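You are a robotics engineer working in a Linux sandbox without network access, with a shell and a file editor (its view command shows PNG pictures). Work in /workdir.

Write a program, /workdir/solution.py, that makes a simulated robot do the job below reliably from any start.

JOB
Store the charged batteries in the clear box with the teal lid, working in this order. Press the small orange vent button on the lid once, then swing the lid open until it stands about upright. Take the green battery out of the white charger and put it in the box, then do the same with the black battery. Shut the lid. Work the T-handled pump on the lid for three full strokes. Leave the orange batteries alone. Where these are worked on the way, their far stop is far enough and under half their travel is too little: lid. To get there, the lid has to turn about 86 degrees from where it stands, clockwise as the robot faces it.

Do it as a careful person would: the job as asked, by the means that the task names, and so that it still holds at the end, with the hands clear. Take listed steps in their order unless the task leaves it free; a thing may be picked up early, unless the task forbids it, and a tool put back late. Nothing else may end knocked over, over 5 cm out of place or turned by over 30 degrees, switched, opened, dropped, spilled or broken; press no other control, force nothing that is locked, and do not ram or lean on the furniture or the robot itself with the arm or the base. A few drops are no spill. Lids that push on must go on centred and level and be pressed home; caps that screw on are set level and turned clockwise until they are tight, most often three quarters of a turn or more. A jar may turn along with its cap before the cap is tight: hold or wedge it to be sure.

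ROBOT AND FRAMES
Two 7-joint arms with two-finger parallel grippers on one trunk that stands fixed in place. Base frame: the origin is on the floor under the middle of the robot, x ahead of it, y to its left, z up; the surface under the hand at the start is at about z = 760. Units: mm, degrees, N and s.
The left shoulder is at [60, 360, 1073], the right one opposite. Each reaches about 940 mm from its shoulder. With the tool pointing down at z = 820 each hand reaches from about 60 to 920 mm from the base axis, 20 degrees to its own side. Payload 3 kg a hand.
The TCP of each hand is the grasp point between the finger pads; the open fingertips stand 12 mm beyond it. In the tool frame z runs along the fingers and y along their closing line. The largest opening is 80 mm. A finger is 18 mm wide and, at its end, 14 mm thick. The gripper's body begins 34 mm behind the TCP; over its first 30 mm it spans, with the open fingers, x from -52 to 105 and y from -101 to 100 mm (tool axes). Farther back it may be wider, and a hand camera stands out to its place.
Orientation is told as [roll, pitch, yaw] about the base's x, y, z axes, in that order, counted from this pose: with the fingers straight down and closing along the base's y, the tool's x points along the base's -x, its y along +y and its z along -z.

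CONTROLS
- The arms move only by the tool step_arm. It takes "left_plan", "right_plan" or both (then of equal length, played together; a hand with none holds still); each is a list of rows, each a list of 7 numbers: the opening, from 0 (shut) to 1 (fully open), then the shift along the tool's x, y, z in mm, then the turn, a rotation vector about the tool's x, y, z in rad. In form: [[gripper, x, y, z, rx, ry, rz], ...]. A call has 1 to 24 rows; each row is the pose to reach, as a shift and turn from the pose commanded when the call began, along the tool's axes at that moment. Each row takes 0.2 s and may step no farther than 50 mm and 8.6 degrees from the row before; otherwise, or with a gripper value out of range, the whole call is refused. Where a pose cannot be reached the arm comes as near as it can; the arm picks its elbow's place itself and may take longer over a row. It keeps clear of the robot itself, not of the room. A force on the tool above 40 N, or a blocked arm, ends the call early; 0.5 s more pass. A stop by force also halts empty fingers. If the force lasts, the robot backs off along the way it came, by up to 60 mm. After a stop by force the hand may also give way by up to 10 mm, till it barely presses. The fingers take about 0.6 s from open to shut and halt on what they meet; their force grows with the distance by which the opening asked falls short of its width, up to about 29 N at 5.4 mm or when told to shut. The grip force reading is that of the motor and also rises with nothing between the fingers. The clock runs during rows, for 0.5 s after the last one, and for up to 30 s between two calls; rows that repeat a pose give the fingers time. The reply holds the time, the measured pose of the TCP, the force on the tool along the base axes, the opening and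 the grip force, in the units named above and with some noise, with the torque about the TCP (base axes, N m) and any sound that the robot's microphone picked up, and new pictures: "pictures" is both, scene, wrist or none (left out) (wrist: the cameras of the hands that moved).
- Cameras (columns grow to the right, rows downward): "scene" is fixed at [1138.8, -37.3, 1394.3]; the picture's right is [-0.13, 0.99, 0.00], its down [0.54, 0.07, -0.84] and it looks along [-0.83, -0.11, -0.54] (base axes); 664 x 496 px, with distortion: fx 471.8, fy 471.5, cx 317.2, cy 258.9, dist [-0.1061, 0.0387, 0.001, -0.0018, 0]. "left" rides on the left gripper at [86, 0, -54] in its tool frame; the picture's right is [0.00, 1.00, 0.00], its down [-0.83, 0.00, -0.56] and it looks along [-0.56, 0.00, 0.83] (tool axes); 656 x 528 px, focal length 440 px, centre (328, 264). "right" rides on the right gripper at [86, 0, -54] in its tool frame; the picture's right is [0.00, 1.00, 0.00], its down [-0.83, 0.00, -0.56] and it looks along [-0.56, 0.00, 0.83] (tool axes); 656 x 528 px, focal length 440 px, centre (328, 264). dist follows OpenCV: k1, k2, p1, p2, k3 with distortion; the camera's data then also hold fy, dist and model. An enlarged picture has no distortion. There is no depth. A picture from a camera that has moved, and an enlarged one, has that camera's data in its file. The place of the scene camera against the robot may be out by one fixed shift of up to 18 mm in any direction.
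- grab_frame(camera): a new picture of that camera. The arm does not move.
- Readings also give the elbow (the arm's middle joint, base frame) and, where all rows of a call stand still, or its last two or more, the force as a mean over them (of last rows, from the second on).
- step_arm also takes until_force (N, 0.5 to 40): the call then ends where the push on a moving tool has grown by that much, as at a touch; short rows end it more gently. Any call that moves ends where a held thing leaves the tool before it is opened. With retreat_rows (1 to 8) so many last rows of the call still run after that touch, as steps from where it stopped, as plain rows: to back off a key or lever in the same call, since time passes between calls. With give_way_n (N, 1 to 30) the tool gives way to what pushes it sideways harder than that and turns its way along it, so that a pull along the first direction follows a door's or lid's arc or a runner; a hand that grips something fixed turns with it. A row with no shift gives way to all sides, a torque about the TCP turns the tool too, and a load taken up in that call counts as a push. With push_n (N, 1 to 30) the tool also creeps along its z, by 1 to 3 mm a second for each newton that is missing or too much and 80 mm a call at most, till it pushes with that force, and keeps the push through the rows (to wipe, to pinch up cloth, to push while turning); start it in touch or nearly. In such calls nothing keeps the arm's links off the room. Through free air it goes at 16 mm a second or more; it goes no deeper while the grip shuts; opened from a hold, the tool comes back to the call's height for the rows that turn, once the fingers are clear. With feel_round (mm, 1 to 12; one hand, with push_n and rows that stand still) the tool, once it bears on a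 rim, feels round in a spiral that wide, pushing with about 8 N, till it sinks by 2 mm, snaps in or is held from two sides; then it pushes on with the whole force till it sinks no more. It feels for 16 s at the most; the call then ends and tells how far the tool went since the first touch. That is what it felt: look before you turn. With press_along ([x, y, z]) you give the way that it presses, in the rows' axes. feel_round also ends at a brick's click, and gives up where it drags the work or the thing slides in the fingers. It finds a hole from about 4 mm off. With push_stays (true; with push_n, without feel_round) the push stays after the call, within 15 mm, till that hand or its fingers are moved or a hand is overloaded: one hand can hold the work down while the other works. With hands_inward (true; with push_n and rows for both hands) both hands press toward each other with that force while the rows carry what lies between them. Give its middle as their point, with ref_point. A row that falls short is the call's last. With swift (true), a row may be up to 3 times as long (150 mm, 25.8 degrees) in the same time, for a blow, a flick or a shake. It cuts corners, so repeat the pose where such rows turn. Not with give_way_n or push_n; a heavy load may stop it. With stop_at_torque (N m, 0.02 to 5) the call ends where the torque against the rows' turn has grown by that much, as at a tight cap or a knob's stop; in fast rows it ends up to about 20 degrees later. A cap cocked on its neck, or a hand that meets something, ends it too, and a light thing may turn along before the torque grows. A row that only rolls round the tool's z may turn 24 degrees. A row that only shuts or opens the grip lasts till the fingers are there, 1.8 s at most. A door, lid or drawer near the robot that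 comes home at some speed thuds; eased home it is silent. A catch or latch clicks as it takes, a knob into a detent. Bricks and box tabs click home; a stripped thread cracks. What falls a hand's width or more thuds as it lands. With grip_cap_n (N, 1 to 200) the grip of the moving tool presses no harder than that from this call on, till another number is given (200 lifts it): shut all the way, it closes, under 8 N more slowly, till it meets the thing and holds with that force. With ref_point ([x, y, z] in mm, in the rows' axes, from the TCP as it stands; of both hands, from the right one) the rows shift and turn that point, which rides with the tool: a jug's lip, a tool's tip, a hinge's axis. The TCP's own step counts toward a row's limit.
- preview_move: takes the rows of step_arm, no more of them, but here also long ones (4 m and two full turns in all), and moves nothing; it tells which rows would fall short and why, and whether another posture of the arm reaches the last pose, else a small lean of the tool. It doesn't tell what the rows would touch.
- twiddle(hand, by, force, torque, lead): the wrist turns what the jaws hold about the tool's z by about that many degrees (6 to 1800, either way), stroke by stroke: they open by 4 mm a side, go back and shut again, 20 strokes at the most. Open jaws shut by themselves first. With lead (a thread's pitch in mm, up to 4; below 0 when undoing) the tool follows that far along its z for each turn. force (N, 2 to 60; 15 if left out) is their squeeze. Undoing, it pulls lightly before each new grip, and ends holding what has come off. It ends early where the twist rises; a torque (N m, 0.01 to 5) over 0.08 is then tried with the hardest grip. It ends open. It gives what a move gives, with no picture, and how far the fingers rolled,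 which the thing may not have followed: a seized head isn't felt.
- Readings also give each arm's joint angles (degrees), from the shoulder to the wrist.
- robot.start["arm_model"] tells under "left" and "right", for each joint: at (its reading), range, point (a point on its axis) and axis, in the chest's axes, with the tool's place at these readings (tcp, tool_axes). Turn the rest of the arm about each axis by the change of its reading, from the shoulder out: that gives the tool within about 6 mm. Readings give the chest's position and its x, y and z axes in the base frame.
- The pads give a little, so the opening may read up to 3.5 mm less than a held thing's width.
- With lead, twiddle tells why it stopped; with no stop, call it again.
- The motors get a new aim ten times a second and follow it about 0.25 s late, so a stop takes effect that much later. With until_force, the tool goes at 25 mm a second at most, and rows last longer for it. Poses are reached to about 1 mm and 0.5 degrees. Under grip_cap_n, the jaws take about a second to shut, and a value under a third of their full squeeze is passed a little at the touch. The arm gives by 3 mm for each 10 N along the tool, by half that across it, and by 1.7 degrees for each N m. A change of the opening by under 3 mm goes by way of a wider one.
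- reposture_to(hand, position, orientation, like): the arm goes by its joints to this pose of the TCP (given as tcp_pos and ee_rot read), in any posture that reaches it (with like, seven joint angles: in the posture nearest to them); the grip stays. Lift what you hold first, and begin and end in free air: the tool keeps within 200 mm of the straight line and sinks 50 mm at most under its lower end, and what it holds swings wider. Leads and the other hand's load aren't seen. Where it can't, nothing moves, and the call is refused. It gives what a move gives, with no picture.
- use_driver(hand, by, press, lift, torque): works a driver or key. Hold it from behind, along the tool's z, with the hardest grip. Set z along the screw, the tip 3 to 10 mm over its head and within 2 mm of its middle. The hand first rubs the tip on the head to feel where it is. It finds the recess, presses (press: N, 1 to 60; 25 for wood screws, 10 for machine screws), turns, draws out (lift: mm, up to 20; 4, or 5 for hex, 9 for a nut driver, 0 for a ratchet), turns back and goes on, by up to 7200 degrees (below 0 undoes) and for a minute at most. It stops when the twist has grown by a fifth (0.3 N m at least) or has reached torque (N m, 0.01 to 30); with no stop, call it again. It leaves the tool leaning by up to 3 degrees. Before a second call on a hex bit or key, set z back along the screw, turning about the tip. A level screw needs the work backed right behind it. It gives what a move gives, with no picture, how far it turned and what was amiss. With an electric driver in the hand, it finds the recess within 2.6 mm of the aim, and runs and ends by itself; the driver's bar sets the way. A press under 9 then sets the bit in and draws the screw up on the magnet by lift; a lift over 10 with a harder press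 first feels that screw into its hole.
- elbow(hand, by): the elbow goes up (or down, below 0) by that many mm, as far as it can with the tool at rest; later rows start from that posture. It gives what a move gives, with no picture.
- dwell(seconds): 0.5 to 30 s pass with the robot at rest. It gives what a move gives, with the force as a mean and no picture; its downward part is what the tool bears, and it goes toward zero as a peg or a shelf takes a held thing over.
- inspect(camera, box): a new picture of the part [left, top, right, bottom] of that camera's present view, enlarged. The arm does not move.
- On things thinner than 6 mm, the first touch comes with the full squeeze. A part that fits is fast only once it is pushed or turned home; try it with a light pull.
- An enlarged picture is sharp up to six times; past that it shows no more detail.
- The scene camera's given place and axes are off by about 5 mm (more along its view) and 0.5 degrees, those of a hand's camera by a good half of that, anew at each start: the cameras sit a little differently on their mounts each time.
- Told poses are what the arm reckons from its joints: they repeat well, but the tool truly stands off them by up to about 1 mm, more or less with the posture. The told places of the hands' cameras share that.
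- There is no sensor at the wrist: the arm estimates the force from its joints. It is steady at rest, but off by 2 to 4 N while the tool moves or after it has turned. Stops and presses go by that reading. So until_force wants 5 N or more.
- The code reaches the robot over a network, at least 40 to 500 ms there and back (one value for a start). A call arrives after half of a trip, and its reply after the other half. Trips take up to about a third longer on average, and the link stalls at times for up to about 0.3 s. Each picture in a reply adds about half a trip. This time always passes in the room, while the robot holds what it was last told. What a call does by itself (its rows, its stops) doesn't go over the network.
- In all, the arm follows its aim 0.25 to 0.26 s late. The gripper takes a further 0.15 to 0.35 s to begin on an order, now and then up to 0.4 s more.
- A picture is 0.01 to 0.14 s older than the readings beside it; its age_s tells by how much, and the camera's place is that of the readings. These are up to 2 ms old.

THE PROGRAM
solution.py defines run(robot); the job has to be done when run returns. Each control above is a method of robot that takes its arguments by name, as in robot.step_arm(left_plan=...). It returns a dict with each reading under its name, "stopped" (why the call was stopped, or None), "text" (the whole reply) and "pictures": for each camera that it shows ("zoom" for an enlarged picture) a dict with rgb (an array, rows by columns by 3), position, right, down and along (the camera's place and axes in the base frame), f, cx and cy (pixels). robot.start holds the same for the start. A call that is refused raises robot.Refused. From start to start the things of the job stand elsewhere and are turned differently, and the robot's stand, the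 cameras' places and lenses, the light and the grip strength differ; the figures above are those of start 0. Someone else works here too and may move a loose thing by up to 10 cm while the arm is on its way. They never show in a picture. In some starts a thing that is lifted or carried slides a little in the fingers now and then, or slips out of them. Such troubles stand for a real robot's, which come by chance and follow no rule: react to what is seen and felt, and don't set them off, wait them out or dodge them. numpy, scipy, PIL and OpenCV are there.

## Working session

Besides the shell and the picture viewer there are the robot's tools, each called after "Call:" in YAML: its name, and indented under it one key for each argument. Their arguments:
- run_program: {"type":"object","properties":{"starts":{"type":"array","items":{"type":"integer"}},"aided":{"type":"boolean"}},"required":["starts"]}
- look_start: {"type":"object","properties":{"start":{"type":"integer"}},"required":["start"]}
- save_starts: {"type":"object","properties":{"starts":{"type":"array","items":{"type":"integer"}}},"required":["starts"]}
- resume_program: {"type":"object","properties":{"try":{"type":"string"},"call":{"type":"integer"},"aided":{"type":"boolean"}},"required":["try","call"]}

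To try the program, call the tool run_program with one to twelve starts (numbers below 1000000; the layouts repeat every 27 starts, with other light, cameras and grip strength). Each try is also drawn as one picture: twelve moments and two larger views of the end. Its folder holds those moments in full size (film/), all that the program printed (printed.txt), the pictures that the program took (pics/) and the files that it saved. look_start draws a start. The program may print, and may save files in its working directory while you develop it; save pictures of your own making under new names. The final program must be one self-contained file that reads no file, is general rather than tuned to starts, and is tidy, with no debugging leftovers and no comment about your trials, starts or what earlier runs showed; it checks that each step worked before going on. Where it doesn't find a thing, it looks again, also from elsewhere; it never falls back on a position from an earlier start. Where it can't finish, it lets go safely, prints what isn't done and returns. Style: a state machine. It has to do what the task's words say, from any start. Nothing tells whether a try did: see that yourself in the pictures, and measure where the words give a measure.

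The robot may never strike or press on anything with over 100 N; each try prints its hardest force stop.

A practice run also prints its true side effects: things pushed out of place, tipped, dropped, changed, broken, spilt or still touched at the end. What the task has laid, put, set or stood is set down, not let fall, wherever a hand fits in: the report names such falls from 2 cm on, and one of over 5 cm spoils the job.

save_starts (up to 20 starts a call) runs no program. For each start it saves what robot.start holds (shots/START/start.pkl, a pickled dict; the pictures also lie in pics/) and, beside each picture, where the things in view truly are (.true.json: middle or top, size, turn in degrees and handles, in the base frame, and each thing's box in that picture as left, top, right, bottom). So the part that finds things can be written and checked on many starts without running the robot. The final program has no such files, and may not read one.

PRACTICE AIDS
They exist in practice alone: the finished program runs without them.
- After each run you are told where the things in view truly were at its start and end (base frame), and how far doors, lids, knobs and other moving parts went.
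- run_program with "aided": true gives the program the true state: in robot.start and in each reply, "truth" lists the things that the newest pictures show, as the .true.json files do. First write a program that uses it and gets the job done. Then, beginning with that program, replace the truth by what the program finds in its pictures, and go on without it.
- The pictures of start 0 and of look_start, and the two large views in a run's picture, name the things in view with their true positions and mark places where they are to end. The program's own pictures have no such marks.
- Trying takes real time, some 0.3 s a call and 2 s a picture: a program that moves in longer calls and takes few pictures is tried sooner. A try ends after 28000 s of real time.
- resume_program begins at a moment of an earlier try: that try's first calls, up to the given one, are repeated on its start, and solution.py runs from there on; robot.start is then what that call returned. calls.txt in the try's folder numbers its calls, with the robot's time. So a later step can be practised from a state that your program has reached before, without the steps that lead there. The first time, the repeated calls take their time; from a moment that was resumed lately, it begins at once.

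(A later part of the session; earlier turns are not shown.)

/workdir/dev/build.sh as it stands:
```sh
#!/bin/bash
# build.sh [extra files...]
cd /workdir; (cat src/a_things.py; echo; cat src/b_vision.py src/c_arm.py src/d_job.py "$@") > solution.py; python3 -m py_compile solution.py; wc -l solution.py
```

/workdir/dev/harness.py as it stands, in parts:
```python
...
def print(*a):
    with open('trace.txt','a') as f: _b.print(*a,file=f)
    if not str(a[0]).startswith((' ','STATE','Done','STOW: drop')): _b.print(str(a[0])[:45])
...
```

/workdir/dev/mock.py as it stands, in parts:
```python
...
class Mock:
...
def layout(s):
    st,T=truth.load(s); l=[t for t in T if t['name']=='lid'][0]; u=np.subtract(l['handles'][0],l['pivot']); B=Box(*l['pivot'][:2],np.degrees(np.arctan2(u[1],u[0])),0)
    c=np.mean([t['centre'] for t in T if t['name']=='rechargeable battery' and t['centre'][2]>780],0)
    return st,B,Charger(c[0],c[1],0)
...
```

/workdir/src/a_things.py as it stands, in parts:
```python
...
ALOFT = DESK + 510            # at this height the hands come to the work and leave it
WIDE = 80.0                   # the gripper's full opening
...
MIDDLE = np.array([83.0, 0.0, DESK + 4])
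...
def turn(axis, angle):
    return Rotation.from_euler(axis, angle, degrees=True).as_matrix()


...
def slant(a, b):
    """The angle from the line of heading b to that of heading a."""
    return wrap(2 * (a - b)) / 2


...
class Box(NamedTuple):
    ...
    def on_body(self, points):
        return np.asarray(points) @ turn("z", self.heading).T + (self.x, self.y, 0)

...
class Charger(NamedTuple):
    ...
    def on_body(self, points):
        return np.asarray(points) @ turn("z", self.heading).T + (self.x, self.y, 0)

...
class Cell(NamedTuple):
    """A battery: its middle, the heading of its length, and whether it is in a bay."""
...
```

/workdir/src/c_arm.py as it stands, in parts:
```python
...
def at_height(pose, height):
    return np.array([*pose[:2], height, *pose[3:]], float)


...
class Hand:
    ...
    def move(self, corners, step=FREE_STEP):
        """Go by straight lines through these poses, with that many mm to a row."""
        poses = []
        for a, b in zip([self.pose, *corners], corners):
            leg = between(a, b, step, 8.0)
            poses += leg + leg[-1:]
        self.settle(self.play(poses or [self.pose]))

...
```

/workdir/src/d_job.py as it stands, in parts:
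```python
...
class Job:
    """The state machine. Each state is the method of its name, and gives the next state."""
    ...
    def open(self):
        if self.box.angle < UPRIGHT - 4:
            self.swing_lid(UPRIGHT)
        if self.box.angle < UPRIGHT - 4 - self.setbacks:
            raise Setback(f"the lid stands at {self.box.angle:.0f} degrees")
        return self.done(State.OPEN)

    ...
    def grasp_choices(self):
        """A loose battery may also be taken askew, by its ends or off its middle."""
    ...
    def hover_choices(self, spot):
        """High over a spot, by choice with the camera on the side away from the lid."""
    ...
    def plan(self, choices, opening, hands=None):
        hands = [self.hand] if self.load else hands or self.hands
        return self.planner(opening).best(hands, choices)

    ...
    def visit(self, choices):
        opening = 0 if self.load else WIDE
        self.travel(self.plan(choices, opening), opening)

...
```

```bash
cd /workdir && cat > dev/nw.py <<'E'
import sys; sys.argv=sys.argv[:1]
exec(open('/workdir/dev/mock.py').read().split("if __name__")[0])
def test(s,p,h):
    st,B,C=layout(s); B=B._replace(angle=90); m=Mock(st,B,C); m.ch0=C; job=m.job=Job(m); job.box=B; job.charger=C; job.steps=job.steps[2:]
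    for hand in job.hands: hand.move([at_height(hand.pose, ALOFT) - (60, 0, 0, 0, 0), hand.parking])
    job.visit(job.hover_choices(B.middle))
    if len(p)==3: p=B.on_body(MIDDLE+p)[:2]; h+=B.heading
    job.cell=Cell(np.array([*p,767.]),h,False); t=time.process_time()
    loc=(job.cell.place-B.middle)@turn('z',B.heading)
    try: r=job.plan(job.grasp_choices(),WIDE); res=(r.hand.name,r.choice)
    except Setback as e: res=str(e)
    print(s,loc[:2],round(slant(h,B.heading)),res,f'{time.process_time()-t:.1f}s',flush=True)
for s,p,h in [(0,(615,-54),75),(2,(511,-103),0),(2,(511,-103),71),(15,(713,82),0),(18,(617,39),0),(18,(617,39),82)]: test(s,p,h)
for s in (6,3):
  for d in (85,92,100,110):
    for h in (90,45,0):
      if d-25*abs(np.cos(np.radians(h)))>76: test(s,(d,0,0),h)
E
OMP_NUM_THREADS=1 timeout 550 python3 dev/nw.py
```

```text
0 [-13. -95.] -29 ('left', (-50, 180, -5, 15)) 1.3s
2 [-102.  -74.] -71 there is no clear way to the place 1.0s
2 [-102.  -74.] 0 there is no clear way to the place 1.2s
15 [-52. 111.] 89 there is no clear way to the place 1.2s
18 [  28. -101.] -82 ('right', (0, 180, 0, 15)) 1.2s
18 [  28. -101.] 0 ('right', (90, 0, 0, 15)) 1.3s
6 [85.  0.] -90 ('right', (90, 0, -5, 15)) 1.2s
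6 [92. -0.] -90 ('right', (90, 0, -5, 15)) 1.3s
6 [100.  -0.] -90 ('right', (90, 0, 0, 15)) 1.2s
6 [100.  -0.] 45 ('right', (-50, 180, 0, 15)) 1.3s
6 [110.   0.] -90 ('right', (90, 0, 5, 15)) 1.4s
6 [110.   0.] 45 ('right', (-50, 180, 5, 15)) 1.3s
6 [110.   0.] 0 ('right', (0, 180, 5, 15)) 1.3s
3 [85.  0.] -90 ('left', (90, 0, -5, 15)) 1.6s
3 [92. -0.] -90 ('left', (90, 0, -5, 15)) 1.5s
3 [100.  -0.] -90 ('left', (90, 0, 0, 15)) 1.6s
3 [100.  -0.] 45 ('left', (-50, 180, 0, 15)) 1.6s
3 [110.  -0.] -90 ('left', (90, 0, 5, 15)) 1.8s
3 [110.  -0.] 45 ('left', (-25, 180, 0, 45)) 2.0s
3 [110.  -0.] 0 ('left', (0, 180, 5, 15)) 2.4s
```

```bash
cd /workdir && sed -i "s/^_NDROP=.*/_NDROP={'g':2,'b':4}; _TRUTH=False/; s/^_SEED=.*/_SEED=5/" dev/scatter.py && bash dev/build.sh dev/harness.py dev/scatter.py && cat dev/ga.py
```

```text
1474 solution.py
"table of grasp attempts"
exec(open('/workdir/dev/replay.py').read().split("if __name__")[0])
import re
for run in sys.argv[1:]:
  for d in sorted(glob.glob(f'/workdir/runs/{int(run.split(".")[0]):03d}_start'+(run.split('.')[1] if '.' in run else '*'))):
    L=pickle.load(open(d+'/log.pkl','rb')); print('==',d[-11:]); T=[]; ch=None; box=None; last=None; out=''
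    for n,(name,kw,r) in enumerate(L):
        if r.get('truth'):
            T=r['truth']
            for t in T:
                if t['name']=='battery charger': ch=Charger(*t['centre'][:2],t['yaw']+90)
                if t['name']=='lid': box=Box(*t['pivot'][:2],bearing(-t['axis'][1],t['axis'][0]),t['now'])
        if name!='step_arm': continue
        h='left' if 'left_plan' in kw else 'right'
        if r['stopped'] and 'as was asked' not in r['stopped']: out+=f" <#{n} {re.sub(r'.*hand.: ','',r['stopped'])[:26]}>"
        if kw.get('until_force')!=6: continue
        p=np.array(r[h+'_tcp_pos']); R=Rotation.from_euler('xyz',r[h+'_ee_rot'],degrees=True).as_matrix()*(-1,1,-1); f=bearing(-R[1,1],R[0,1]); l=bearing(-R[2,2],R[2,0])
        b=min([t for t in T if t['name']=='rechargeable battery'],key=lambda t:apart(t['centre'],p),default=None)
        if b is None: out+=f' #{n} NOTHING'; continue
        c=np.array(b['centre']); e=(c-p)@turn('z',f); sk=wrap(2*(f-b['yaw']-90))/2
        ws=[]
        for x in L[n+1:n+6]:
            if x[0]!='step_arm' or x[1][h+'_plan'][0][0]>0: break
            ws.append(x[2][h+'_width'])
        if last is None or apart(last,c)>8:
            o=(c-ch.on_body((0,0,0)))@turn('z',ch.heading); q=(c-box.middle)@turn('z',box.heading)
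            where=f'box{q[:2].round().astype(int)} h{wrap(2*(b["yaw"]+90-box.heading))/2:.0f}' if np.abs(q[:2]).max()<140 else ''
            out+=f"\n #{n} ch{o[:2].round().astype(int)} z{c[2]:.0f} h{wrap(2*(b['yaw']+90))/2:.0f} {where}:"
        last=c
        out+=f" [s{sk:.0f} l{l:.0f} e{e[0]:.0f},{e[1]:.0f} tip{p[2]-tip_depth(l):.0f} w{'/'.join(dict.fromkeys('%.0f'%w for w in ws[:3]))}]"
    print(re.sub(r'(?<=\[) +| +(?= )','',out[1:]))
```

Call:
run_program:
  starts: [28,31,32,33,34,36,37,39,40,43]
  aided: true

```text
start 28: the program ran to its end; ended at 613 s after 235 calls; force stops 0; side effects: none; picture: runs/012_start28/film.png
truly, at the start (base frame, mm): vent key middle [534.0, 15.0, 862.0], slid to -0.0 (shut 0.0, open 2.0); lid middle [570.0, -33.0, 857.0], turned to -0.0 degrees (shut 0.0, open 90.0); rechargeable battery middle [790.0, -58.0, 786.0], turned -90.0 degrees; rechargeable battery middle [790.0, -102.0, 786.0], turned -90.0 degrees; pump handle middle [567.0, -46.0, 932.0], slid to -0.0 (shut 0.0, open 40.0); desk fan vanes middle [775.0, -441.0, 1025.0], turned to 0.0 degrees (shut 0.0, open 180.0)
truly, at the end (base frame, mm): vent key middle [533.0, 12.0, 863.0], slid to -0.0 (shut 0.0, open 2.0); lid middle [568.0, -36.0, 857.0], turned to 0.1 degrees (shut 0.0, open 90.0); rechargeable battery middle [550.0, -36.0, 771.0], turned -109.0 degrees; rechargeable battery middle [570.0, -73.0, 771.0], turned -32.0 degrees; pump handle middle [566.0, -49.0, 932.0], slid to -0.0 (shut 0.0, open 40.0); desk fan vanes middle [775.0, -441.0, 1025.0], turned to 0.0 degrees (shut 0.0, open 180.0)
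truly, parts that move: vent key slides from 0 (shut) to 2 (open) mm: -0 at the start, -0 to 1.6 on the way, -0 at the end; lid turns from 0 (shut) to 90 (open) degrees: -0 at the start, -0 to 88.9 on the way, 0.1 at the end; pump handle slides from 0 (shut) to 40 (open) mm: -0 at the start, -0 to 40 on the way, -0 at the end; desk fan vanes turns from 0 (shut) to 180 (open) degrees: 0 at the start, 0 to 0 on the way, 0 at the end; spring contact slides from 0 (shut) to 2 (open) mm: 1.5 at the start, -0 to 1.6 on the way, -0 at the end; desk fan speed dial turns from 0 (shut) to 120 (open) degrees: 0 at the start, 0 to 0 on the way, 0 at the end
FETCH: the fingers did not get hold of the ba
STOW: stopped in row 9 (right hand): the held
The job is done.

start 31: the program ran to its end; ended at 574 s after 219 calls; force stops 0; side effects: none; picture: runs/012_start31/film.png
truly, at the start (base frame, mm): vent key middle [497.0, -193.0, 862.0], slid to -0.0 (shut 0.0, open 2.0); lid middle [453.0, -153.0, 857.0], turned to -0.0 degrees (shut 0.0, open 90.0); rechargeable battery middle [690.0, -158.0, 786.0], turned -90.0 degrees; vacuum box top [453.0, -150.0, 764.0], turned -1.0 degrees; rechargeable battery middle [690.0, -202.0, 786.0], turned -90.0 degrees; pump handle middle [453.0, -140.0, 932.0], slid to -0.0 (shut 0.0, open 40.0); desk fan vanes middle [674.0, -541.0, 1025.0], turned to 0.0 degrees (shut 0.0, open 180.0); rechargeable battery middle [490.0, -360.0, 767.0], turned -90.0 degrees; rechargeable battery middle [490.0, -330.0, 767.0], turned -90.0 degrees
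truly, at the end (base frame, mm): vent key middle [496.0, -190.0, 862.0], slid to -0.0 (shut 0.0, open 2.0); lid middle [451.0, -151.0, 857.0], turned to -0.0 degrees (shut 0.0, open 90.0); rechargeable battery middle [465.0, -156.0, 771.0], turned 173.0 degrees; vacuum box top [451.0, -147.0, 764.0], turned -1.0 degrees; rechargeable battery middle [436.0, -155.0, 771.0], turned -1.0 degrees; pump handle middle [451.0, -137.0, 932.0], slid to -0.0 (shut 0.0, open 40.0); desk fan vanes middle [674.0, -541.0, 1025.0], turned to 0.0 degrees (shut 0.0, open 180.0)
truly, parts that move: vent key slides from 0 (shut) to 2 (open) mm: -0 at the start, -0 to 1.6 on the way, -0 at the end; lid turns from 0 (shut) to 90 (open) degrees: -0 at the start, -0 to 88.8 on the way, -0 at the end; pump handle slides from 0 (shut) to 40 (open) mm: -0 at the start, -0 to 40 on the way, -0 at the end; desk fan vanes turns from 0 (shut) to 180 (open) degrees: 0 at the start, 0 to 0 on the way, 0 at the end; desk fan speed dial turns from 0 (shut) to 120 (open) degrees: 0 at the start, 0 to 0 on the way, 0 at the end; spring contact slides from 0 (shut) to 2 (open) mm: 1.5 at the start, -0 to 1.6 on the way, -0 at the end; desk lamp switch slides from 0 (shut) to 2 (open) mm: -0 at the start, -0 to -0 on the way, -0 at the end; left desk drawer slides from 0 (shut) to 355 (open) mm: 0 at the start, 0 to 0 on the way, 0 at the end
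FETCH: the battery is not where it was
The job is done.

start 32: the program ran to its end; ended at 628 s after 242 calls; force stops 0; side effects: none; picture: runs/012_start32/film.png
truly, at the start (base frame, mm): vent key middle [553.0, 19.0, 862.0], slid to -0.0 (shut 0.0, open 2.0); lid middle [529.0, -35.0, 857.0], turned to -0.0 degrees (shut 0.0, open 90.0); rechargeable battery middle [740.0, -108.0, 786.0], turned -90.0 degrees; rechargeable battery middle [740.0, -152.0, 786.0], turned -90.0 degrees; pump handle middle [516.0, -39.0, 932.0], slid to -0.0 (shut 0.0, open 40.0); desk fan vanes middle [724.0, -491.0, 1025.0], turned to 0.0 degrees (shut 0.0, open 180.0)
truly, at the end (base frame, mm): vent key middle [550.0, 23.0, 862.0], slid to -0.0 (shut 0.0, open 2.0); lid middle [526.0, -32.0, 857.0], turned to -0.0 degrees (shut 0.0, open 90.0); rechargeable battery middle [577.0, -21.0, 771.0], turned -5.0 degrees; vacuum box top [523.0, -33.0, 764.0], turned 107.0 degrees; pump handle middle [513.0, -36.0, 932.0], slid to -0.0 (shut 0.0, open 40.0); desk fan vanes middle [724.0, -491.0, 1025.0], turned to 0.0 degrees (shut 0.0, open 180.0)
truly, parts that move: vent key slides from 0 (shut) to 2 (open) mm: -0 at the start, -0 to 1.7 on the way, -0 at the end; lid turns from 0 (shut) to 90 (open) degrees: -0 at the start, -0 to 89.6 on the way, -0 at the end; pump handle slides from 0 (shut) to 40 (open) mm: -0 at the start, -0 to 39.8 on the way, -0 at the end; desk fan vanes turns from 0 (shut) to 180 (open) degrees: 0 at the start, 0 to 0 on the way, 0 at the end; desk lamp switch slides from 0 (shut) to 2 (open) mm: -0 at the start, -0 to -0 on the way, -0 at the end; spring contact slides from 0 (shut) to 2 (open) mm: 1.5 at the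 start, -0 to 1.6 on the way, -0 at the end; left desk drawer slides from 0 (shut) to 355 (open) mm: 0 at the start, 0 to 0 on the way, 0 at the end; desk fan speed dial turns from 0 (shut) to 120 (open) degrees: 0 at the start, 0 to 0 on the way, 0 at the end
FETCH: the fingers did not get hold of the ba
FETCH: the fingers did not get hold of the ba
The job is done.

start 33: the program ran to its end; ended at 696 s after 259 calls; force stops 0; side effects: none; picture: runs/012_start33/film.png
truly, at the start (base frame, mm): vent key middle [653.0, 23.0, 862.0], slid to -0.0 (shut 0.0, open 2.0); lid middle [604.0, -11.0, 857.0], turned to -0.0 degrees (shut 0.0, open 90.0); rechargeable battery middle [790.0, -8.0, 786.0], turned -90.0 degrees; rechargeable battery middle [790.0, -52.0, 786.0], turned -90.0 degrees; pump handle middle [591.0, -8.0, 932.0], slid to -0.0 (shut 0.0, open 40.0); desk fan vanes middle [774.0, -391.0, 1025.0], turned to 0.0 degrees (shut 0.0, open 180.0); desk fan middle [815.0, -401.0, 959.0], turned -105.0 degrees; desk fan speed dial middle [747.0, -383.0, 807.0], turned to 0.0 degrees (shut 0.0, open 120.0); rechargeable battery middle [590.0, -210.0, 767.0], turned -90.0 degrees; rechargeable battery middle [590.0, -180.0, 767.0], turned -90.0 degrees
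truly, at the end (base frame, mm): vent key middle [651.0, 23.0, 862.0], slid to -0.0 (shut 0.0, open 2.0); lid middle [602.0, -10.0, 857.0], turned to -0.0 degrees (shut 0.0, open 90.0); vacuum box top [599.0, -10.0, 764.0], turned 75.0 degrees; rechargeable battery middle [616.0, -34.0, 771.0], turned 111.0 degrees; pump handle middle [589.0, -7.0, 932.0], slid to -0.0 (shut 0.0, open 40.0); desk fan vanes middle [774.0, -391.0, 1025.0], turned to 0.0 degrees (shut 0.0, open 180.0)
truly, parts that move: vent key slides from 0 (shut) to 2 (open) mm: -0 at the start, -0 to 1.8 on the way, -0 at the end; lid turns from 0 (shut) to 90 (open) degrees: -0 at the start, -0 to 88.7 on the way, -0 at the end; pump handle slides from 0 (shut) to 40 (open) mm: -0 at the start, -0 to 40 on the way, -0 at the end; desk fan vanes turns from 0 (shut) to 180 (open) degrees: 0 at the start, 0 to 0 on the way, 0 at the end; desk fan speed dial turns from 0 (shut) to 120 (open) degrees: 0 at the start, 0 to 0 on the way, 0 at the end; desk lamp switch slides from 0 (shut) to 2 (open) mm: -0 at the start, -0 to -0 on the way, -0 at the end; spring contact slides from 0 (shut) to 2 (open) mm: 1.5 at the start, -0 to 1.6 on the way, -0 at the end
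FETCH: the fingers did not get hold of the ba
FETCH: the fingers did not get hold of the ba
FETCH: the thing does not stay where it was s
STOW: stopped in row 1 (right hand): the held
The job is done.

start 34: the program ran to its end; ended at 121 s after 51 calls; force stops 0; side effects: none; picture: runs/012_start34/film.png
truly, at the start (base frame, mm): vent key middle [654.0, -49.0, 862.0], slid to -0.0 (shut 0.0, open 2.0); lid middle [616.0, -4.0, 857.0], turned to -0.0 degrees (shut 0.0, open 90.0); rechargeable battery middle [840.0, -108.0, 786.0], turned -90.0 degrees; rechargeable battery middle [840.0, -152.0, 786.0], turned -90.0 degrees; pump handle middle [617.0, 9.0, 932.0], slid to -0.0 (shut 0.0, open 40.0); desk fan vanes middle [825.0, -491.0, 1025.0], turned to 0.0 degrees (shut 0.0, open 180.0); rechargeable battery middle [640.0, -280.0, 767.0], turned -90.0 degrees; rechargeable battery middle [640.0, -310.0, 767.0], turned -90.0 degrees
truly, at the end (base frame, mm): vent key middle [674.0, 83.0, 979.0], slid to -0.0 (shut 0.0, open 2.0); lid middle [629.0, 85.0, 940.0], turned to 89.5 degrees (shut 0.0, open 90.0); rechargeable battery middle [870.0, -196.0, 767.0], turned -111.0 degrees; vacuum box top [616.0, 1.0, 764.0], turned -9.0 degrees; rechargeable battery middle [840.0, -152.0, 786.0], turned -90.0 degrees; pump handle middle [640.0, 159.0, 928.0], slid to -0.0 (shut 0.0, open 40.0)
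truly, parts that move: vent key slides from 0 (shut) to 2 (open) mm: -0 at the start, -0 to 1.8 on the way, -0 at the end; lid turns from 0 (shut) to 90 (open) degrees: -0 at the start, -0 to 89.5 on the way, 89.5 at the end; pump handle slides from 0 (shut) to 40 (open) mm: -0 at the start, -0 to -0 on the way, -0 at the end; desk fan vanes turns from 0 (shut) to 180 (open) degrees: 0 at the start, 0 to 0 on the way, 0 at the end; left desk drawer slides from 0 (shut) to 355 (open) mm: 0 at the start, 0 to 0 on the way, 0 at the end; desk lamp switch slides from 0 (shut) to 2 (open) mm: -0 at the start, -0 to -0 on the way, -0 at the end; desk fan speed dial turns from 0 (shut) to 120 (open) degrees: 0 at the start, 0 to 0 on the way, 0 at the end; spring contact slides from 0 (shut) to 2 (open) mm: 1.5 at the start, -0 to 1.6 on the way, 1.5 at the end
SEEK: there is no clear way to the place
SEEK: there is no clear way to the place
SEEK: there is no clear way to the place
SEEK: there is no clear way to the place
SEEK: there is no clear way to the place
SEEK: there is no clear way to the place
SEEK: there is no clear way to the place
SEEK: there is no clear way to the place
SEEK: there is no clear way to the place
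Not done: put the green battery in the box; p

start 36: the program ran to its end; ended at 575 s after 215 calls; force stops 0; side effects: none; picture: runs/012_start36/film.png
truly, at the start (base frame, mm): vent key middle [590.0, -93.0, 862.0], slid to -0.0 (shut 0.0, open 2.0); lid middle [535.0, -115.0, 857.0], turned to -0.0 degrees (shut 0.0, open 90.0); rechargeable battery middle [740.0, -108.0, 786.0], turned -90.0 degrees; rechargeable battery middle [740.0, -152.0, 786.0], turned -90.0 degrees; pump handle middle [523.0, -109.0, 932.0], slid to -0.0 (shut 0.0, open 40.0); desk fan vanes middle [725.0, -491.0, 1025.0], turned to 0.0 degrees (shut 0.0, open 180.0); desk fan middle [765.0, -501.0, 959.0], turned -105.0 degrees; rechargeable battery middle [540.0, -310.0, 767.0], turned -90.0 degrees
truly, at the end (base frame, mm): vent key middle [585.0, -93.0, 862.0], slid to -0.0 (shut 0.0, open 2.0); lid middle [530.0, -116.0, 857.0], turned to -0.0 degrees (shut 0.0, open 90.0); rechargeable battery middle [534.0, -101.0, 771.0], turned -115.0 degrees; rechargeable battery middle [545.0, -140.0, 771.0], turned 63.0 degrees; pump handle middle [518.0, -109.0, 932.0], slid to -0.0 (shut 0.0, open 40.0); desk fan vanes middle [725.0, -491.0, 1025.0], turned to 0.0 degrees (shut 0.0, open 180.0)
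truly, parts that move: vent key slides from 0 (shut) to 2 (open) mm: -0 at the start, -0 to 1.8 on the way, -0 at the end; lid turns from 0 (shut) to 90 (open) degrees: -0 at the start, -0 to 89.3 on the way, -0 at the end; pump handle slides from 0 (shut) to 40 (open) mm: -0 at the start, -0 to 40 on the way, -0 at the end; desk fan vanes turns from 0 (shut) to 180 (open) degrees: 0 at the start, 0 to 0 on the way, 0 at the end; desk fan speed dial turns from 0 (shut) to 120 (open) degrees: 0 at the start, 0 to 0 on the way, 0 at the end; spring contact slides from 0 (shut) to 2 (open) mm: 1.5 at the start, -0 to 1.6 on the way, -0 at the end; desk lamp switch slides from 0 (shut) to 2 (open) mm: -0 at the start, -0 to -0 on the way, -0 at the end
STOW: it found no way there; nothing moved
FETCH: the fingers did not get hold of the ba
The job is done.

start 37: the program ran to its end; ended at 703 s after 255 calls; force stops 0; side effects: none; picture: runs/012_start37/film.png
truly, at the start (base frame, mm): vent key middle [618.0, -44.0, 862.0], slid to -0.0 (shut 0.0, open 2.0); lid middle [596.0, -99.0, 857.0], turned to -0.0 degrees (shut 0.0, open 90.0); rechargeable battery middle [790.0, -108.0, 786.0], turned -90.0 degrees; rechargeable battery middle [790.0, -152.0, 786.0], turned -90.0 degrees; pump handle middle [584.0, -103.0, 932.0], slid to -0.0 (shut 0.0, open 40.0)
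truly, at the end (base frame, mm): vent key middle [613.0, -43.0, 862.0], slid to -0.0 (shut 0.0, open 2.0); lid middle [591.0, -98.0, 857.0], turned to 0.0 degrees (shut 0.0, open 90.0); rechargeable battery middle [593.0, -142.0, 771.0], turned -133.0 degrees; pump handle middle [579.0, -103.0, 932.0], slid to -0.0 (shut 0.0, open 40.0); desk fan vanes middle [775.0, -491.0, 1025.0], turned to 0.0 degrees (shut 0.0, open 180.0)
truly, parts that move: vent key slides from 0 (shut) to 2 (open) mm: -0 at the start, -0 to 1.8 on the way, -0 at the end; lid turns from 0 (shut) to 90 (open) degrees: -0 at the start, -0 to 89.4 on the way, 0 at the end; pump handle slides from 0 (shut) to 40 (open) mm: -0 at the start, -0 to 40 on the way, -0 at the end; desk fan vanes turns from 0 (shut) to 180 (open) degrees: 0 at the start, 0 to 0 on the way, 0 at the end; left desk drawer slides from 0 (shut) to 355 (open) mm: 0 at the start, 0 to 0 on the way, 0 at the end; right desk drawer slides from 0 (shut) to 355 (open) mm: 0 at the start, 0 to 0 on the way, 0 at the end; spring contact slides from 0 (shut) to 2 (open) mm: 1.5 at the start, -0 to 1.6 on the way, -0 at the end; desk fan speed dial turns from 0 (shut) to 120 (open) degrees: 0 at the start, 0 to 0 on the way, 0 at the end
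FETCH: the battery is not where it was
FETCH: the battery is not where it was
The job is done.

start 39: the program ran to its end; ended at 694 s after 243 calls; force stops 1, the hardest at 40 N; side effects: none; picture: runs/012_start39/film.png
truly, at the start (base frame, mm): vent key middle [546.0, 140.0, 862.0], slid to -0.0 (shut 0.0, open 2.0); lid middle [526.0, 84.0, 857.0], turned to -0.0 degrees (shut 0.0, open 90.0); rechargeable battery middle [740.0, 42.0, 786.0], turned -90.0 degrees; rechargeable battery middle [740.0, -2.0, 786.0], turned -90.0 degrees; pump handle middle [514.0, 79.0, 932.0], slid to -0.0 (shut 0.0, open 40.0); desk fan vanes middle [724.0, -341.0, 1025.0], turned to 0.0 degrees (shut 0.0, open 180.0); desk lamp middle [751.0, 470.0, 988.0], turned -80.0 degrees; desk fan middle [765.0, -351.0, 959.0], turned -105.0 degrees
truly, at the end (base frame, mm): vent key middle [537.0, 145.0, 862.0], slid to -0.0 (shut 0.0, open 2.0); lid middle [519.0, 88.0, 857.0], turned to -0.0 degrees (shut 0.0, open 90.0); pump handle middle [507.0, 83.0, 932.0], slid to -0.0 (shut 0.0, open 40.0); desk fan vanes middle [724.0, -341.0, 1025.0], turned to 0.0 degrees (shut 0.0, open 180.0)
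truly, parts that move: vent key slides from 0 (shut) to 2 (open) mm: -0 at the start, -0 to 1.8 on the way, -0 at the end; lid turns from 0 (shut) to 90 (open) degrees: -0 at the start, -0 to 89.5 on the way, -0 at the end; pump handle slides from 0 (shut) to 40 (open) mm: -0 at the start, -0 to 39.9 on the way, -0 at the end; desk fan vanes turns from 0 (shut) to 180 (open) degrees: 0 at the start, 0 to 0 on the way, 0 at the end; desk lamp switch slides from 0 (shut) to 2 (open) mm: -0 at the start, -0 to -0 on the way, -0 at the end; spring contact slides from 0 (shut) to 2 (open) mm: 1.5 at the start, -0 to 1.6 on the way, -0 at the end; desk fan speed dial turns from 0 (shut) to 120 (open) degrees: 0 at the start, 0 to 0 on the way, 0 at the end
FETCH: the fingers did not get hold of the ba
FETCH: stopped in row 7 (left hand): the held
The job is done.

start 40: the program ran to its end; ended at 536 s after 226 calls; force stops 1, the hardest at 40 N; side effects: none; picture: runs/012_start40/film.png
truly, at the start (base frame, mm): vent key middle [626.0, 39.0, 862.0], slid to -0.0 (shut 0.0, open 2.0); lid middle [569.0, 55.0, 857.0], turned to -0.0 degrees (shut 0.0, open 90.0); rechargeable battery middle [790.0, -58.0, 786.0], turned -90.0 degrees; rechargeable battery middle [790.0, -102.0, 786.0], turned -90.0 degrees; pump handle middle [564.0, 67.0, 932.0], slid to -0.0 (shut 0.0, open 40.0)
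truly, at the end (base frame, mm): vent key middle [625.0, 40.0, 862.0], slid to -0.0 (shut 0.0, open 2.0); lid middle [568.0, 57.0, 857.0], turned to -0.0 degrees (shut 0.0, open 90.0); rechargeable battery middle [594.0, 37.0, 771.0], turned -159.0 degrees; vacuum box top [566.0, 59.0, 764.0], turned 25.0 degrees; rechargeable battery middle [562.0, 25.0, 771.0], turned -90.0 degrees; pump handle middle [562.0, 68.0, 932.0], slid to -0.0 (shut 0.0, open 40.0); desk fan vanes middle [774.0, -441.0, 1025.0], turned to 0.0 degrees (shut 0.0, open 180.0)
truly, parts that move: vent key slides from 0 (shut) to 2 (open) mm: -0 at the start, -0 to 1.9 on the way, -0 at the end; lid turns from 0 (shut) to 90 (open) degrees: -0 at the start, -0 to 88.9 on the way, -0 at the end; pump handle slides from 0 (shut) to 40 (open) mm: -0 at the start, -0 to 39.8 on the way, -0 at the end; desk fan vanes turns from 0 (shut) to 180 (open) degrees: 0 at the start, 0 to 0 on the way, 0 at the end; desk lamp switch slides from 0 (shut) to 2 (open) mm: -0 at the start, -0 to -0 on the way, -0 at the end; desk fan speed dial turns from 0 (shut) to 120 (open) degrees: 0 at the start, 0 to 0 on the way, 0 at the end; spring contact slides from 0 (shut) to 2 (open) mm: 1.5 at the start, -0 to 1.6 on the way, -0 at the end
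FETCH: stopped in row 12 (left hand): the for
FETCH: stopped in row 7 (right hand): the hel
The job is done.

start 43: the program ran to its end; ended at 244 s after 93 calls; force stops 0; side effects: none; picture: runs/012_start43/film.png
truly, at the start (base frame, mm): vent key middle [503.0, 48.0, 862.0], slid to -0.0 (shut 0.0, open 2.0); lid middle [538.0, 96.0, 857.0], turned to -0.0 degrees (shut 0.0, open 90.0); rechargeable battery middle [790.0, -8.0, 786.0], turned -90.0 degrees; rechargeable battery middle [790.0, -52.0, 786.0], turned -90.0 degrees; pump handle middle [551.0, 97.0, 932.0], slid to -0.0 (shut 0.0, open 40.0); desk fan vanes middle [774.0, -391.0, 1025.0], turned to 0.0 degrees (shut 0.0, open 180.0)
truly, at the end (base frame, mm): vent key middle [637.0, 60.0, 979.0], slid to -0.0 (shut 0.0, open 2.0); lid middle [627.0, 104.0, 940.0], turned to 89.5 degrees (shut 0.0, open 90.0); rechargeable battery middle [787.0, -23.0, 791.0], turned -159.0 degrees; vacuum box top [543.0, 97.0, 764.0], turned -85.0 degrees; rechargeable battery middle [791.0, -52.0, 785.0], turned -90.0 degrees; pump handle middle [703.0, 111.0, 928.0], slid to -0.0 (shut 0.0, open 40.0); battery charger plug middle [1038.0, -30.0, 940.0], turned -90.0 degrees; battery charger middle [790.0, -30.0, 772.0], turned -90.0 degrees; charging pad plug middle [1038.0, 190.0, 940.0], turned -90.0 degrees; battery charger cord middle [972.0, -25.0, 797.0]; desk fan vanes middle [774.0, -391.0, 1025.0], turned to 0.0 degrees (shut 0.0, open 180.0); charging pad middle [770.0, 170.0, 766.0], turned -90.0 degrees; vacuum box middle [550.0, 98.0, 804.0], turned -85.0 degrees; egg cooker plug middle [1088.0, 200.0, 975.0], turned 90.0 degrees; rechargeable battery middle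 [590.0, -180.0, 767.0], turned -90.0 degrees; charging pad cord middle [977.0, 189.0, 798.0]
truly, parts that move: vent key slides from 0 (shut) to 2 (open) mm: -0 at the start, -0 to 1.6 on the way, -0 at the end; lid turns from 0 (shut) to 90 (open) degrees: -0 at the start, -0 to 89.5 on the way, 89.5 at the end; pump handle slides from 0 (shut) to 40 (open) mm: -0 at the start, -0 to -0 on the way, -0 at the end; desk fan vanes turns from 0 (shut) to 180 (open) degrees: 0 at the start, 0 to 0 on the way, 0 at the end; left desk drawer slides from 0 (shut) to 355 (open) mm: 0 at the start, 0 to 0 on the way, 0 at the end; spring contact slides from 0 (shut) to 2 (open) mm: 1.5 at the start, -0 to 1.6 on the way, 1.6 at the end
FETCH: the fingers did not get hold of the ba
FETCH: the fingers did not get hold of the ba
FETCH: the fingers did not get hold of the ba
RECOVER: the right hand fell short of its aim
RECOVER: the right hand fell short of its aim
RECOVER: the right hand fell short of its aim
RECOVER: the right hand fell short of its aim
RECOVER: the right hand fell short of its aim
FETCH: there is no clear way to the place
LET_GO: the right hand fell short of its aim
FINISH: there is no clear way to the place
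Not done: put the green battery in the box; p
```

```bash
cd /workdir && python3 dev/ga.py 12; echo; tail -n 62 runs/012_start43/trace.txt | cut -c1-260
```

```text
== 012_start28
 #28 ch[1 22] z786 h0 : [s0 l20 e1,1 tip782 w12]
 #48 ch[-119 47] z767 h29 box[28 -98] h-48: [s-49 l30 e2,-5 tip759 w13/12]
 #76 ch[-42 206] z779 h56 : [s4 l30 e10,-1 tip772 w12]
 #97 ch[0 -22] z786 h0 : [s0 l-0 e1,1 tip781 w12]
 #119 ch[36 -77] z767 h75 : [s-24 l15 e-4,1 tip770 w0]
 #132 ch[45 -84] z767 h54 : [s19 l-15 e7,-5 tip759 w12]
 #150 ch[-83 67] z767 h-36 box[55 -128] h67: [s0 l-0 e-5,-1 tip759 w12]
 #173 ch[22 -2] z781 h-6 : [s84 l30 e-1,8 tip778 w50]
 #194 ch[-105 -10] z767 h-28 box[-21 -131] h75: [s-2 l30 e-0,-1 tip759 w12] <#201 the held thing left the to>
== 012_start31
 #27 ch[0 22] z786 h0 : [s-0 l-8 e0,1 tip782 w12]
 #44 ch[-36 -84] z767 h-63 : [s0 l-0 e8,0 tip760 w12]
 #62 ch[-72 4] z767 h-56 : [s-1 l15 e-6,-1 tip760 w12]
 #83 ch[0 -22] z785 h0 : [s0 l-20 e0,-0 tip782 w12]
 #113 ch[-73 176] z779 h38 : [s-77 l45 e9,10 tip772 w50]
 #144 ch[-164 -83] z767 h-52 box[114 74] h39: [s23 l-15 e5,-3 tip760 w12]
 #163 ch[-15 -6] z789 h7 : [s83 l-15 e11,-1 tip785 w12]
 #180 ch[-139 -52] z767 h87 box[82 98] h-2: [s53 l15 e-5,4 tip760 w12]
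== 012_start32
 #30 ch[1 22] z786 h0 : [s0 l4 e1,1 tip783 w12]
 #52 ch[-134 184] z767 h10 box[105 61] h-7: [s24 l15 e-3,3 tip760 w12]
 #74 ch[71 40] z767 h-64 : [s-2 l-0 e7,1 tip774 w0] [s26 l15 e4,-3 tip774 w0] [s-89 l15 e0,-7 tip766 w50]
 #117 ch[0 -22] z785 h5 : [s-0 l-0 e2,0 tip783 w12]
 #140 ch[-7 -106] z767 h-6 : [s3 l-0 e-3,2 tip760 w12]
 #160 ch[-127 157] z767 h-76 box[87 35] h87: [s-89 l15 e6,-7 tip760 w50]
 #183 ch[-61 9] z767 h89 box[120 -124] h72: [s-89 l15 e-3,-7 tip760 w50]
 #204 ch[9 73] z774 h88 : [s17 l-0 e3,-1 tip761 w12]
== 012_start33
 #27 ch[1 22] z786 h0 : [s-0 l8 e2,0 tip782 w12]
 #52 ch[-48 175] z779 h35 : [s-74 l15 e11,10 tip772 w0]
 #66 ch[-92 191] z779 h51 : [s-87 l45 e1,-10 tip773 w50]
 #97 ch[-4 -13] z795 h74 : [s-8 l-15 e4,0 tip791 w] [s40 l-15 e3,4 tip780 w12]
 #145 ch[0 -22] z785 h-1 : [s-0 l8 e1,-1 tip782 w12] <#150 the held thing left the to>
 #162 ch[-24 -123] z767 h30 : [s-90 l15 e-1,-8 tip760 w50]
 #183 ch[-33 -86] z767 h29 : [s1 l0 e10,-0 tip760 w12]
 #202 ch[-97 6] z767 h-18 box[115 14] h-4: [s-0 l15 e-5,-1 tip760 w12]
 #220 ch[-114 -40] z767 h82 box[109 -35] h-84: [s89 l30 e-4,-8 tip760 w50]
== 012_start34
 #26 ch[0 22] z786 h0 : [s-0 l-12 e0,-1 tip782 w12]
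== 012_start36
 #27 ch[1 22] z786 h0 : [s0 l-12 e2,-0 tip783 w12]
 #54 ch[12 76] z767 h-12 : [s0 l0 e-8,0 tip760 w13]
 #73 ch[1 -22] z785 h0 : [s0 l-0 e0,1 tip782 w12]
 #102 ch[74 -8] z773 h62 : [s-86 l0 e-4,1 tip765 w13]
 #123 ch[-6 -76] z767 h66 : [s0 l0 e10,1 tip774 w0] [s25 l15 e8,-4 tip760 w13]
 #154 ch[-139 98] z767 h56 box[25 107] h83: [s1 l30 e-6,-0 tip760 w12]
 #176 ch[-130 -100] z767 h-77 box[121 -67] h-50: [s24 l-15 e5,-4 tip760 w12]
== 012_start37
 #31 ch[1 22] z786 h0 : [s-0 l0 e2,-1 tip782 w12]
 #50 ch[-124 -68] z767 h51 box[39 -117] h32: [s-90 l-15 e-5,-9 tip760 w50]
 #70 ch[-65 29] z767 h-85 box[127 -45] h76: [s76 l-0 e-3,-8 tip761 w51]
 #87 ch[1 -22] z786 h0 : [s0 l-4 e2,-2 tip783 w12]
 #108 ch[-20 -81] z767 h-59 : [s-1 l-0 e10,-1 tip761 w12]
 #157 ch[15 17] z789 h-46 : [s85 l0 e-2,10 tip782 w50]
 #184 ch[-7 165] z779 h58 : [s-85 l45 e-0,-8 tip772 w50]
 #213 ch[-27 167] z779 h-2 : [s-7 l30 e0,7 tip772 w50]
== 012_start39
 #27 ch[0 22] z786 h0 : [s-0 l-0 e1,2 tip783 w12] <#47 the force on the tool pass>
 #47 ch[-2 0] z781 h-6 : [s0 l0 e10,-1 tip792 w] [s-87 l-0 e-2,-9 tip775 w50]
 #80 ch[-59 70] z767 h81 : [s-87 l-0 e-1,-7 tip761 w50]
 #97 ch[1 -22] z785 h0 : [s0 l-0 e2,-0 tip783 w12]
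 #118 ch[-107 -18] z767 h63 box[78 -119] h41: [s25 l-15 e-5,1 tip760 w12]
 #142 ch[-129 129] z767 h84 box[115 25] h62: [s-90 l45 e7,-10 tip760 w50]
 #167 ch[-10 20] z789 h-53 : [s2 l-0 e13,-1 tip783 w12]
 #190 ch[-11 67] z775 h49 : [s17 l0 e-3,1 tip761 w13/0] <#193 the held thing left the to>
 #205 ch[4 68] z767 h10 : [s-88 l-0 e1,8 tip761 w50/49]
== 012_start40
 #28 ch[1 22] z786 h0 : [s-0 l-12 e-0,-1 tip782 w12]
 #48 ch[-42 -2] z780 h-1 : [s1 l0 e9,1 tip773 w13]
 #68 ch[-76 35] z767 h-78 : [s0 l-0 e9,-0 tip760 w13] <#83 the force on the tool pass>
 #95 ch[1 -22] z785 h0 : [s-0 l0 e-1,-2 tip782 w12]
 #115 ch[-28 -3] z781 h-3 : [s-81 l0 e-1,7 tip782 w50]
 #137 ch[6 -18] z789 h-8 : [s-82 l-0 e9,0 tip782 w12]
 #157 ch[-94 46] z767 h80 box[137 79] h-35: [s46 l0 e-1,-7 tip760 w50]
 #174 ch[-171 38] z767 h26 box[112 6] h-89: [s88 l-15 e-7,-8 tip760 w50/0] <#177 the held thing left the to>
 #187 ch[-170 60] z767 h9 box[93 16] h74: [s-75 l15 e3,8 tip760 w51]
== 012_start43
 #30 ch[0 22] z786 h0 : [s0 l24 e1,1 tip782 w12]
 #50 ch[-3 6] z791 h-69 : [s-81 l-15 e-2,7 tip792 w] [s-90 l30 e7,-8 tip791 w] [s-22 l-15 e8,5 tip788 w]

STATE seek
    find_cell 0.6s ((array([789.3, -21.3, 786. ]), np.int64(126), False), array([791.8, -29.6,   0.4]))
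STATE fetch
    best 2.0s right [791.4 -32.1 893.  281.  -15. ] top 1270
    best 0.1s right [ 420.     0.  1270.   215.1    0. ] top 1270
  #71 t192.9 r n10 [420.3, 0.9, 1270.6] [0.0, 0.1, 35.0] F [0.7, -1.1, 1.0] w 80.1 0.1 [56, -8, -10, 98, -1, 89, 11]
  #72 t194.7 repo r [420.3, -0.2, 1269.8] [0.2, -0.2, -0.1] [28, -8, 14, 98, 2, 89, 43] [28, -8, 15, 99, 2, 89, 43]
  #73 t198.3 r n15 [420.1, 0.8, 1099.6] [0.1, -11.3, 77.8] F [0.1, 0.2, 0.0] w 80.1 0.0 [35, -12, 7, 130, 10, 52, -40]
  #74 t202.2 r n15 [791.0, -32.4, 893.3] [0.1, -14.9, 101.1] F [-0.4, -0.3, 1.8] w 80.1 0.0 [22, 60, -2, 50, 18, 67, -86]
  #75 grab_frame {'camera': 'right'}
      T lid [625.0, 104.0] -175.4 89.5
    find_cell 0.6s ((array([781.3,  -8.3, 786. ]), np.int64(294), False), array([790.8, -29.1,   0.4]))
    best 2.2s right [781.1 -19.3 893.  269.  -15. ] top 1270
    best 0.2s right [ 420.    0. 1270.  281.    0.] top 1270
  #76 t210.0 r n19 [419.8, -0.2, 1270.3] [0.0, 0.0, 100.8] F [-0.6, -1.2, -0.8] w 80.1 0.1 [35, -8, 8, 98, 1, 89, -56]
  #77 t212.9 repo r [420.3, 0.1, 1270.0] [0.1, 0.1, -0.1] [-29, -20, 60, 97, 18, 92, 30] [-27, -19, 59, 98, 16, 92, 31]
  #78 t216.6 r n15 [419.3, 0.3, 1099.6] [0.0, -12.6, 74.4] F [0.2, 0.1, 0.2] w 80.1 0.0 [-4, -18, 44, 131, 25, 54, -48]
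  #79 t220.2 r n14 [780.9, -18.6, 892.5] [0.0, -14.9, 89.2] F [-0.3, -1.0, 0.2] w 80.1 0.0 [7, 58, 25, 60, -9, 58, -63]
  #80 grab_frame {'camera': 'right'}
      T lid [625.0, 104.0] -175.4 89.5
    find_cell 0.7s ((array([782.3,  -9.3, 786. ]), np.int64(294), False), array([791. , -29. ,   0.4]))
  #81 t222.3 r n2 [782.1, -20.0, 892.9] [0.0, -14.9, 89.1] F [-0.1, -1.5, -0.6] w 80.1 0.1 [7, 58, 25, 60, -9, 58, -63]
  #82 t223.8 r n2 [782.0, -14.9, 893.0] [0.0, -15.0, 89.1] F [1.1, -0.9, 0.8] w 31.5 0.0 [8, 59, 25, 59, -9, 58, -63]
  #83 t228.5 r n17 until_force=6 [782.2, -14.5, 802.2] [0.0, -15.0, 89.1] F [-0.9, 0.2, -0.2] w 31.5 0.1 [9, 68, 24, 56, -10, 52, -65] stopped in row 6 (right hand): the force on the tool changed by as much as was asked; the 
FETCH: the fingers did not get hold of the battery
STATE recover
  #84 t230.2 r n5 [782.0, -13.9, 842.2] [0.0, -15.0, 89.1] F [-0.3, 0.7, -0.8] w 31.5 0.1 [9, 63, 24, 58, -9, 54, -64]
    best 0.7s right [ 543.6   97.1 1100.   244.9   12. ] top 1100
  #85 t232.8 r n14 [781.1, -13.7, 1087.3] [0.0, -15.1, 89.0] F [-0.5, 0.1, -2.0] w 79.9 0.1 [15, 59, 23, 28, -6, 87, -62]
RECOVER: the right hand fell short of its aim
STATE recover
  #86 t233.6 r n5 [779.8, -15.1, 1093.1] [0.0, -15.1, 89.0] F [-0.2, 0.8, -0.5] w 79.9 0.1 [15, 59, 23, 27, -6, 88, -62]
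RECOVER: the right hand fell short of its aim
STATE recover
  #87 t234.5 r n5 [779.0, -15.7, 1096.2] [-0.1, -15.1, 89.0] F [0.0, 0.1, -0.4] w 79.9 0.0 [15, 59, 22, 26, -6, 88, -62]
RECOVER: the right hand fell short of its aim
STATE recover
  #88 t235.3 r n5 [778.3, -15.8, 1098.8] [-0.1, -15.0, 89.0] F [0.2, -0.6, 0.0] w 79.9 0.1 [15, 58, 22, 27, -5, 88, -62]
RECOVER: the right hand fell short of its aim
STATE recover
  #89 t236.2 r n5 [777.6, -16.0, 1100.8] [-0.1, -15.0, 89.0] F [-0.5, 0.0, -0.9] w 79.9 0.1 [15, 58, 21, 27, -5, 89, -62]
RECOVER: the right hand fell short of its aim
STATE recover
STATE locate
  #90 grab_frame {'camera': 'right'}
      T lid [625.0, 104.0] -175.4 89.5
    locate 2.6s (array([624. , 105.1, 185.2,  89.8]), array([791. , -29. ,   0.4]))
STATE seek
    find_cell 1.7s (None, array([791. , -29. ,   0.4]))
  #91 grab_frame {'camera': 'scene'}
      T lid [625.0, 104.0] -175.4 89.5
    find_cell 0.0s ((array([792.3,  -7.2, 786. ]), np.float64(0.46979451506714104), True), array([792.4, -29.2,   0.5]))
STATE fetch
    best 0.8s right [768.3  -7.4 893.  180.5 -24. ] top 1270
FETCH: there is no clear way to the place
STATE let_go
  #92 t242.8 r n2 grip_cap_n=200 [777.6, -16.0, 1100.7] [-0.1, -15.0, 89.0] F [-0.6, 0.1, -0.7] w 79.9 0.0 [15, 58, 21, 27, -5, 89, -62]
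  #93 t243.6 r n5 [776.6, -16.4, 1104.2] [-0.1, -15.0, 89.0] F [-0.4, 0.4, -1.3] w 79.9 0.1 [15, 58, 21, 27, -5, 89, -62]
LET_GO: the right hand fell short of its aim
STATE finish
FINISH: there is no clear way to the place
Not done: put the green battery in the box; put the black battery in the box; shut the lid; work the pump for three strokes.
```

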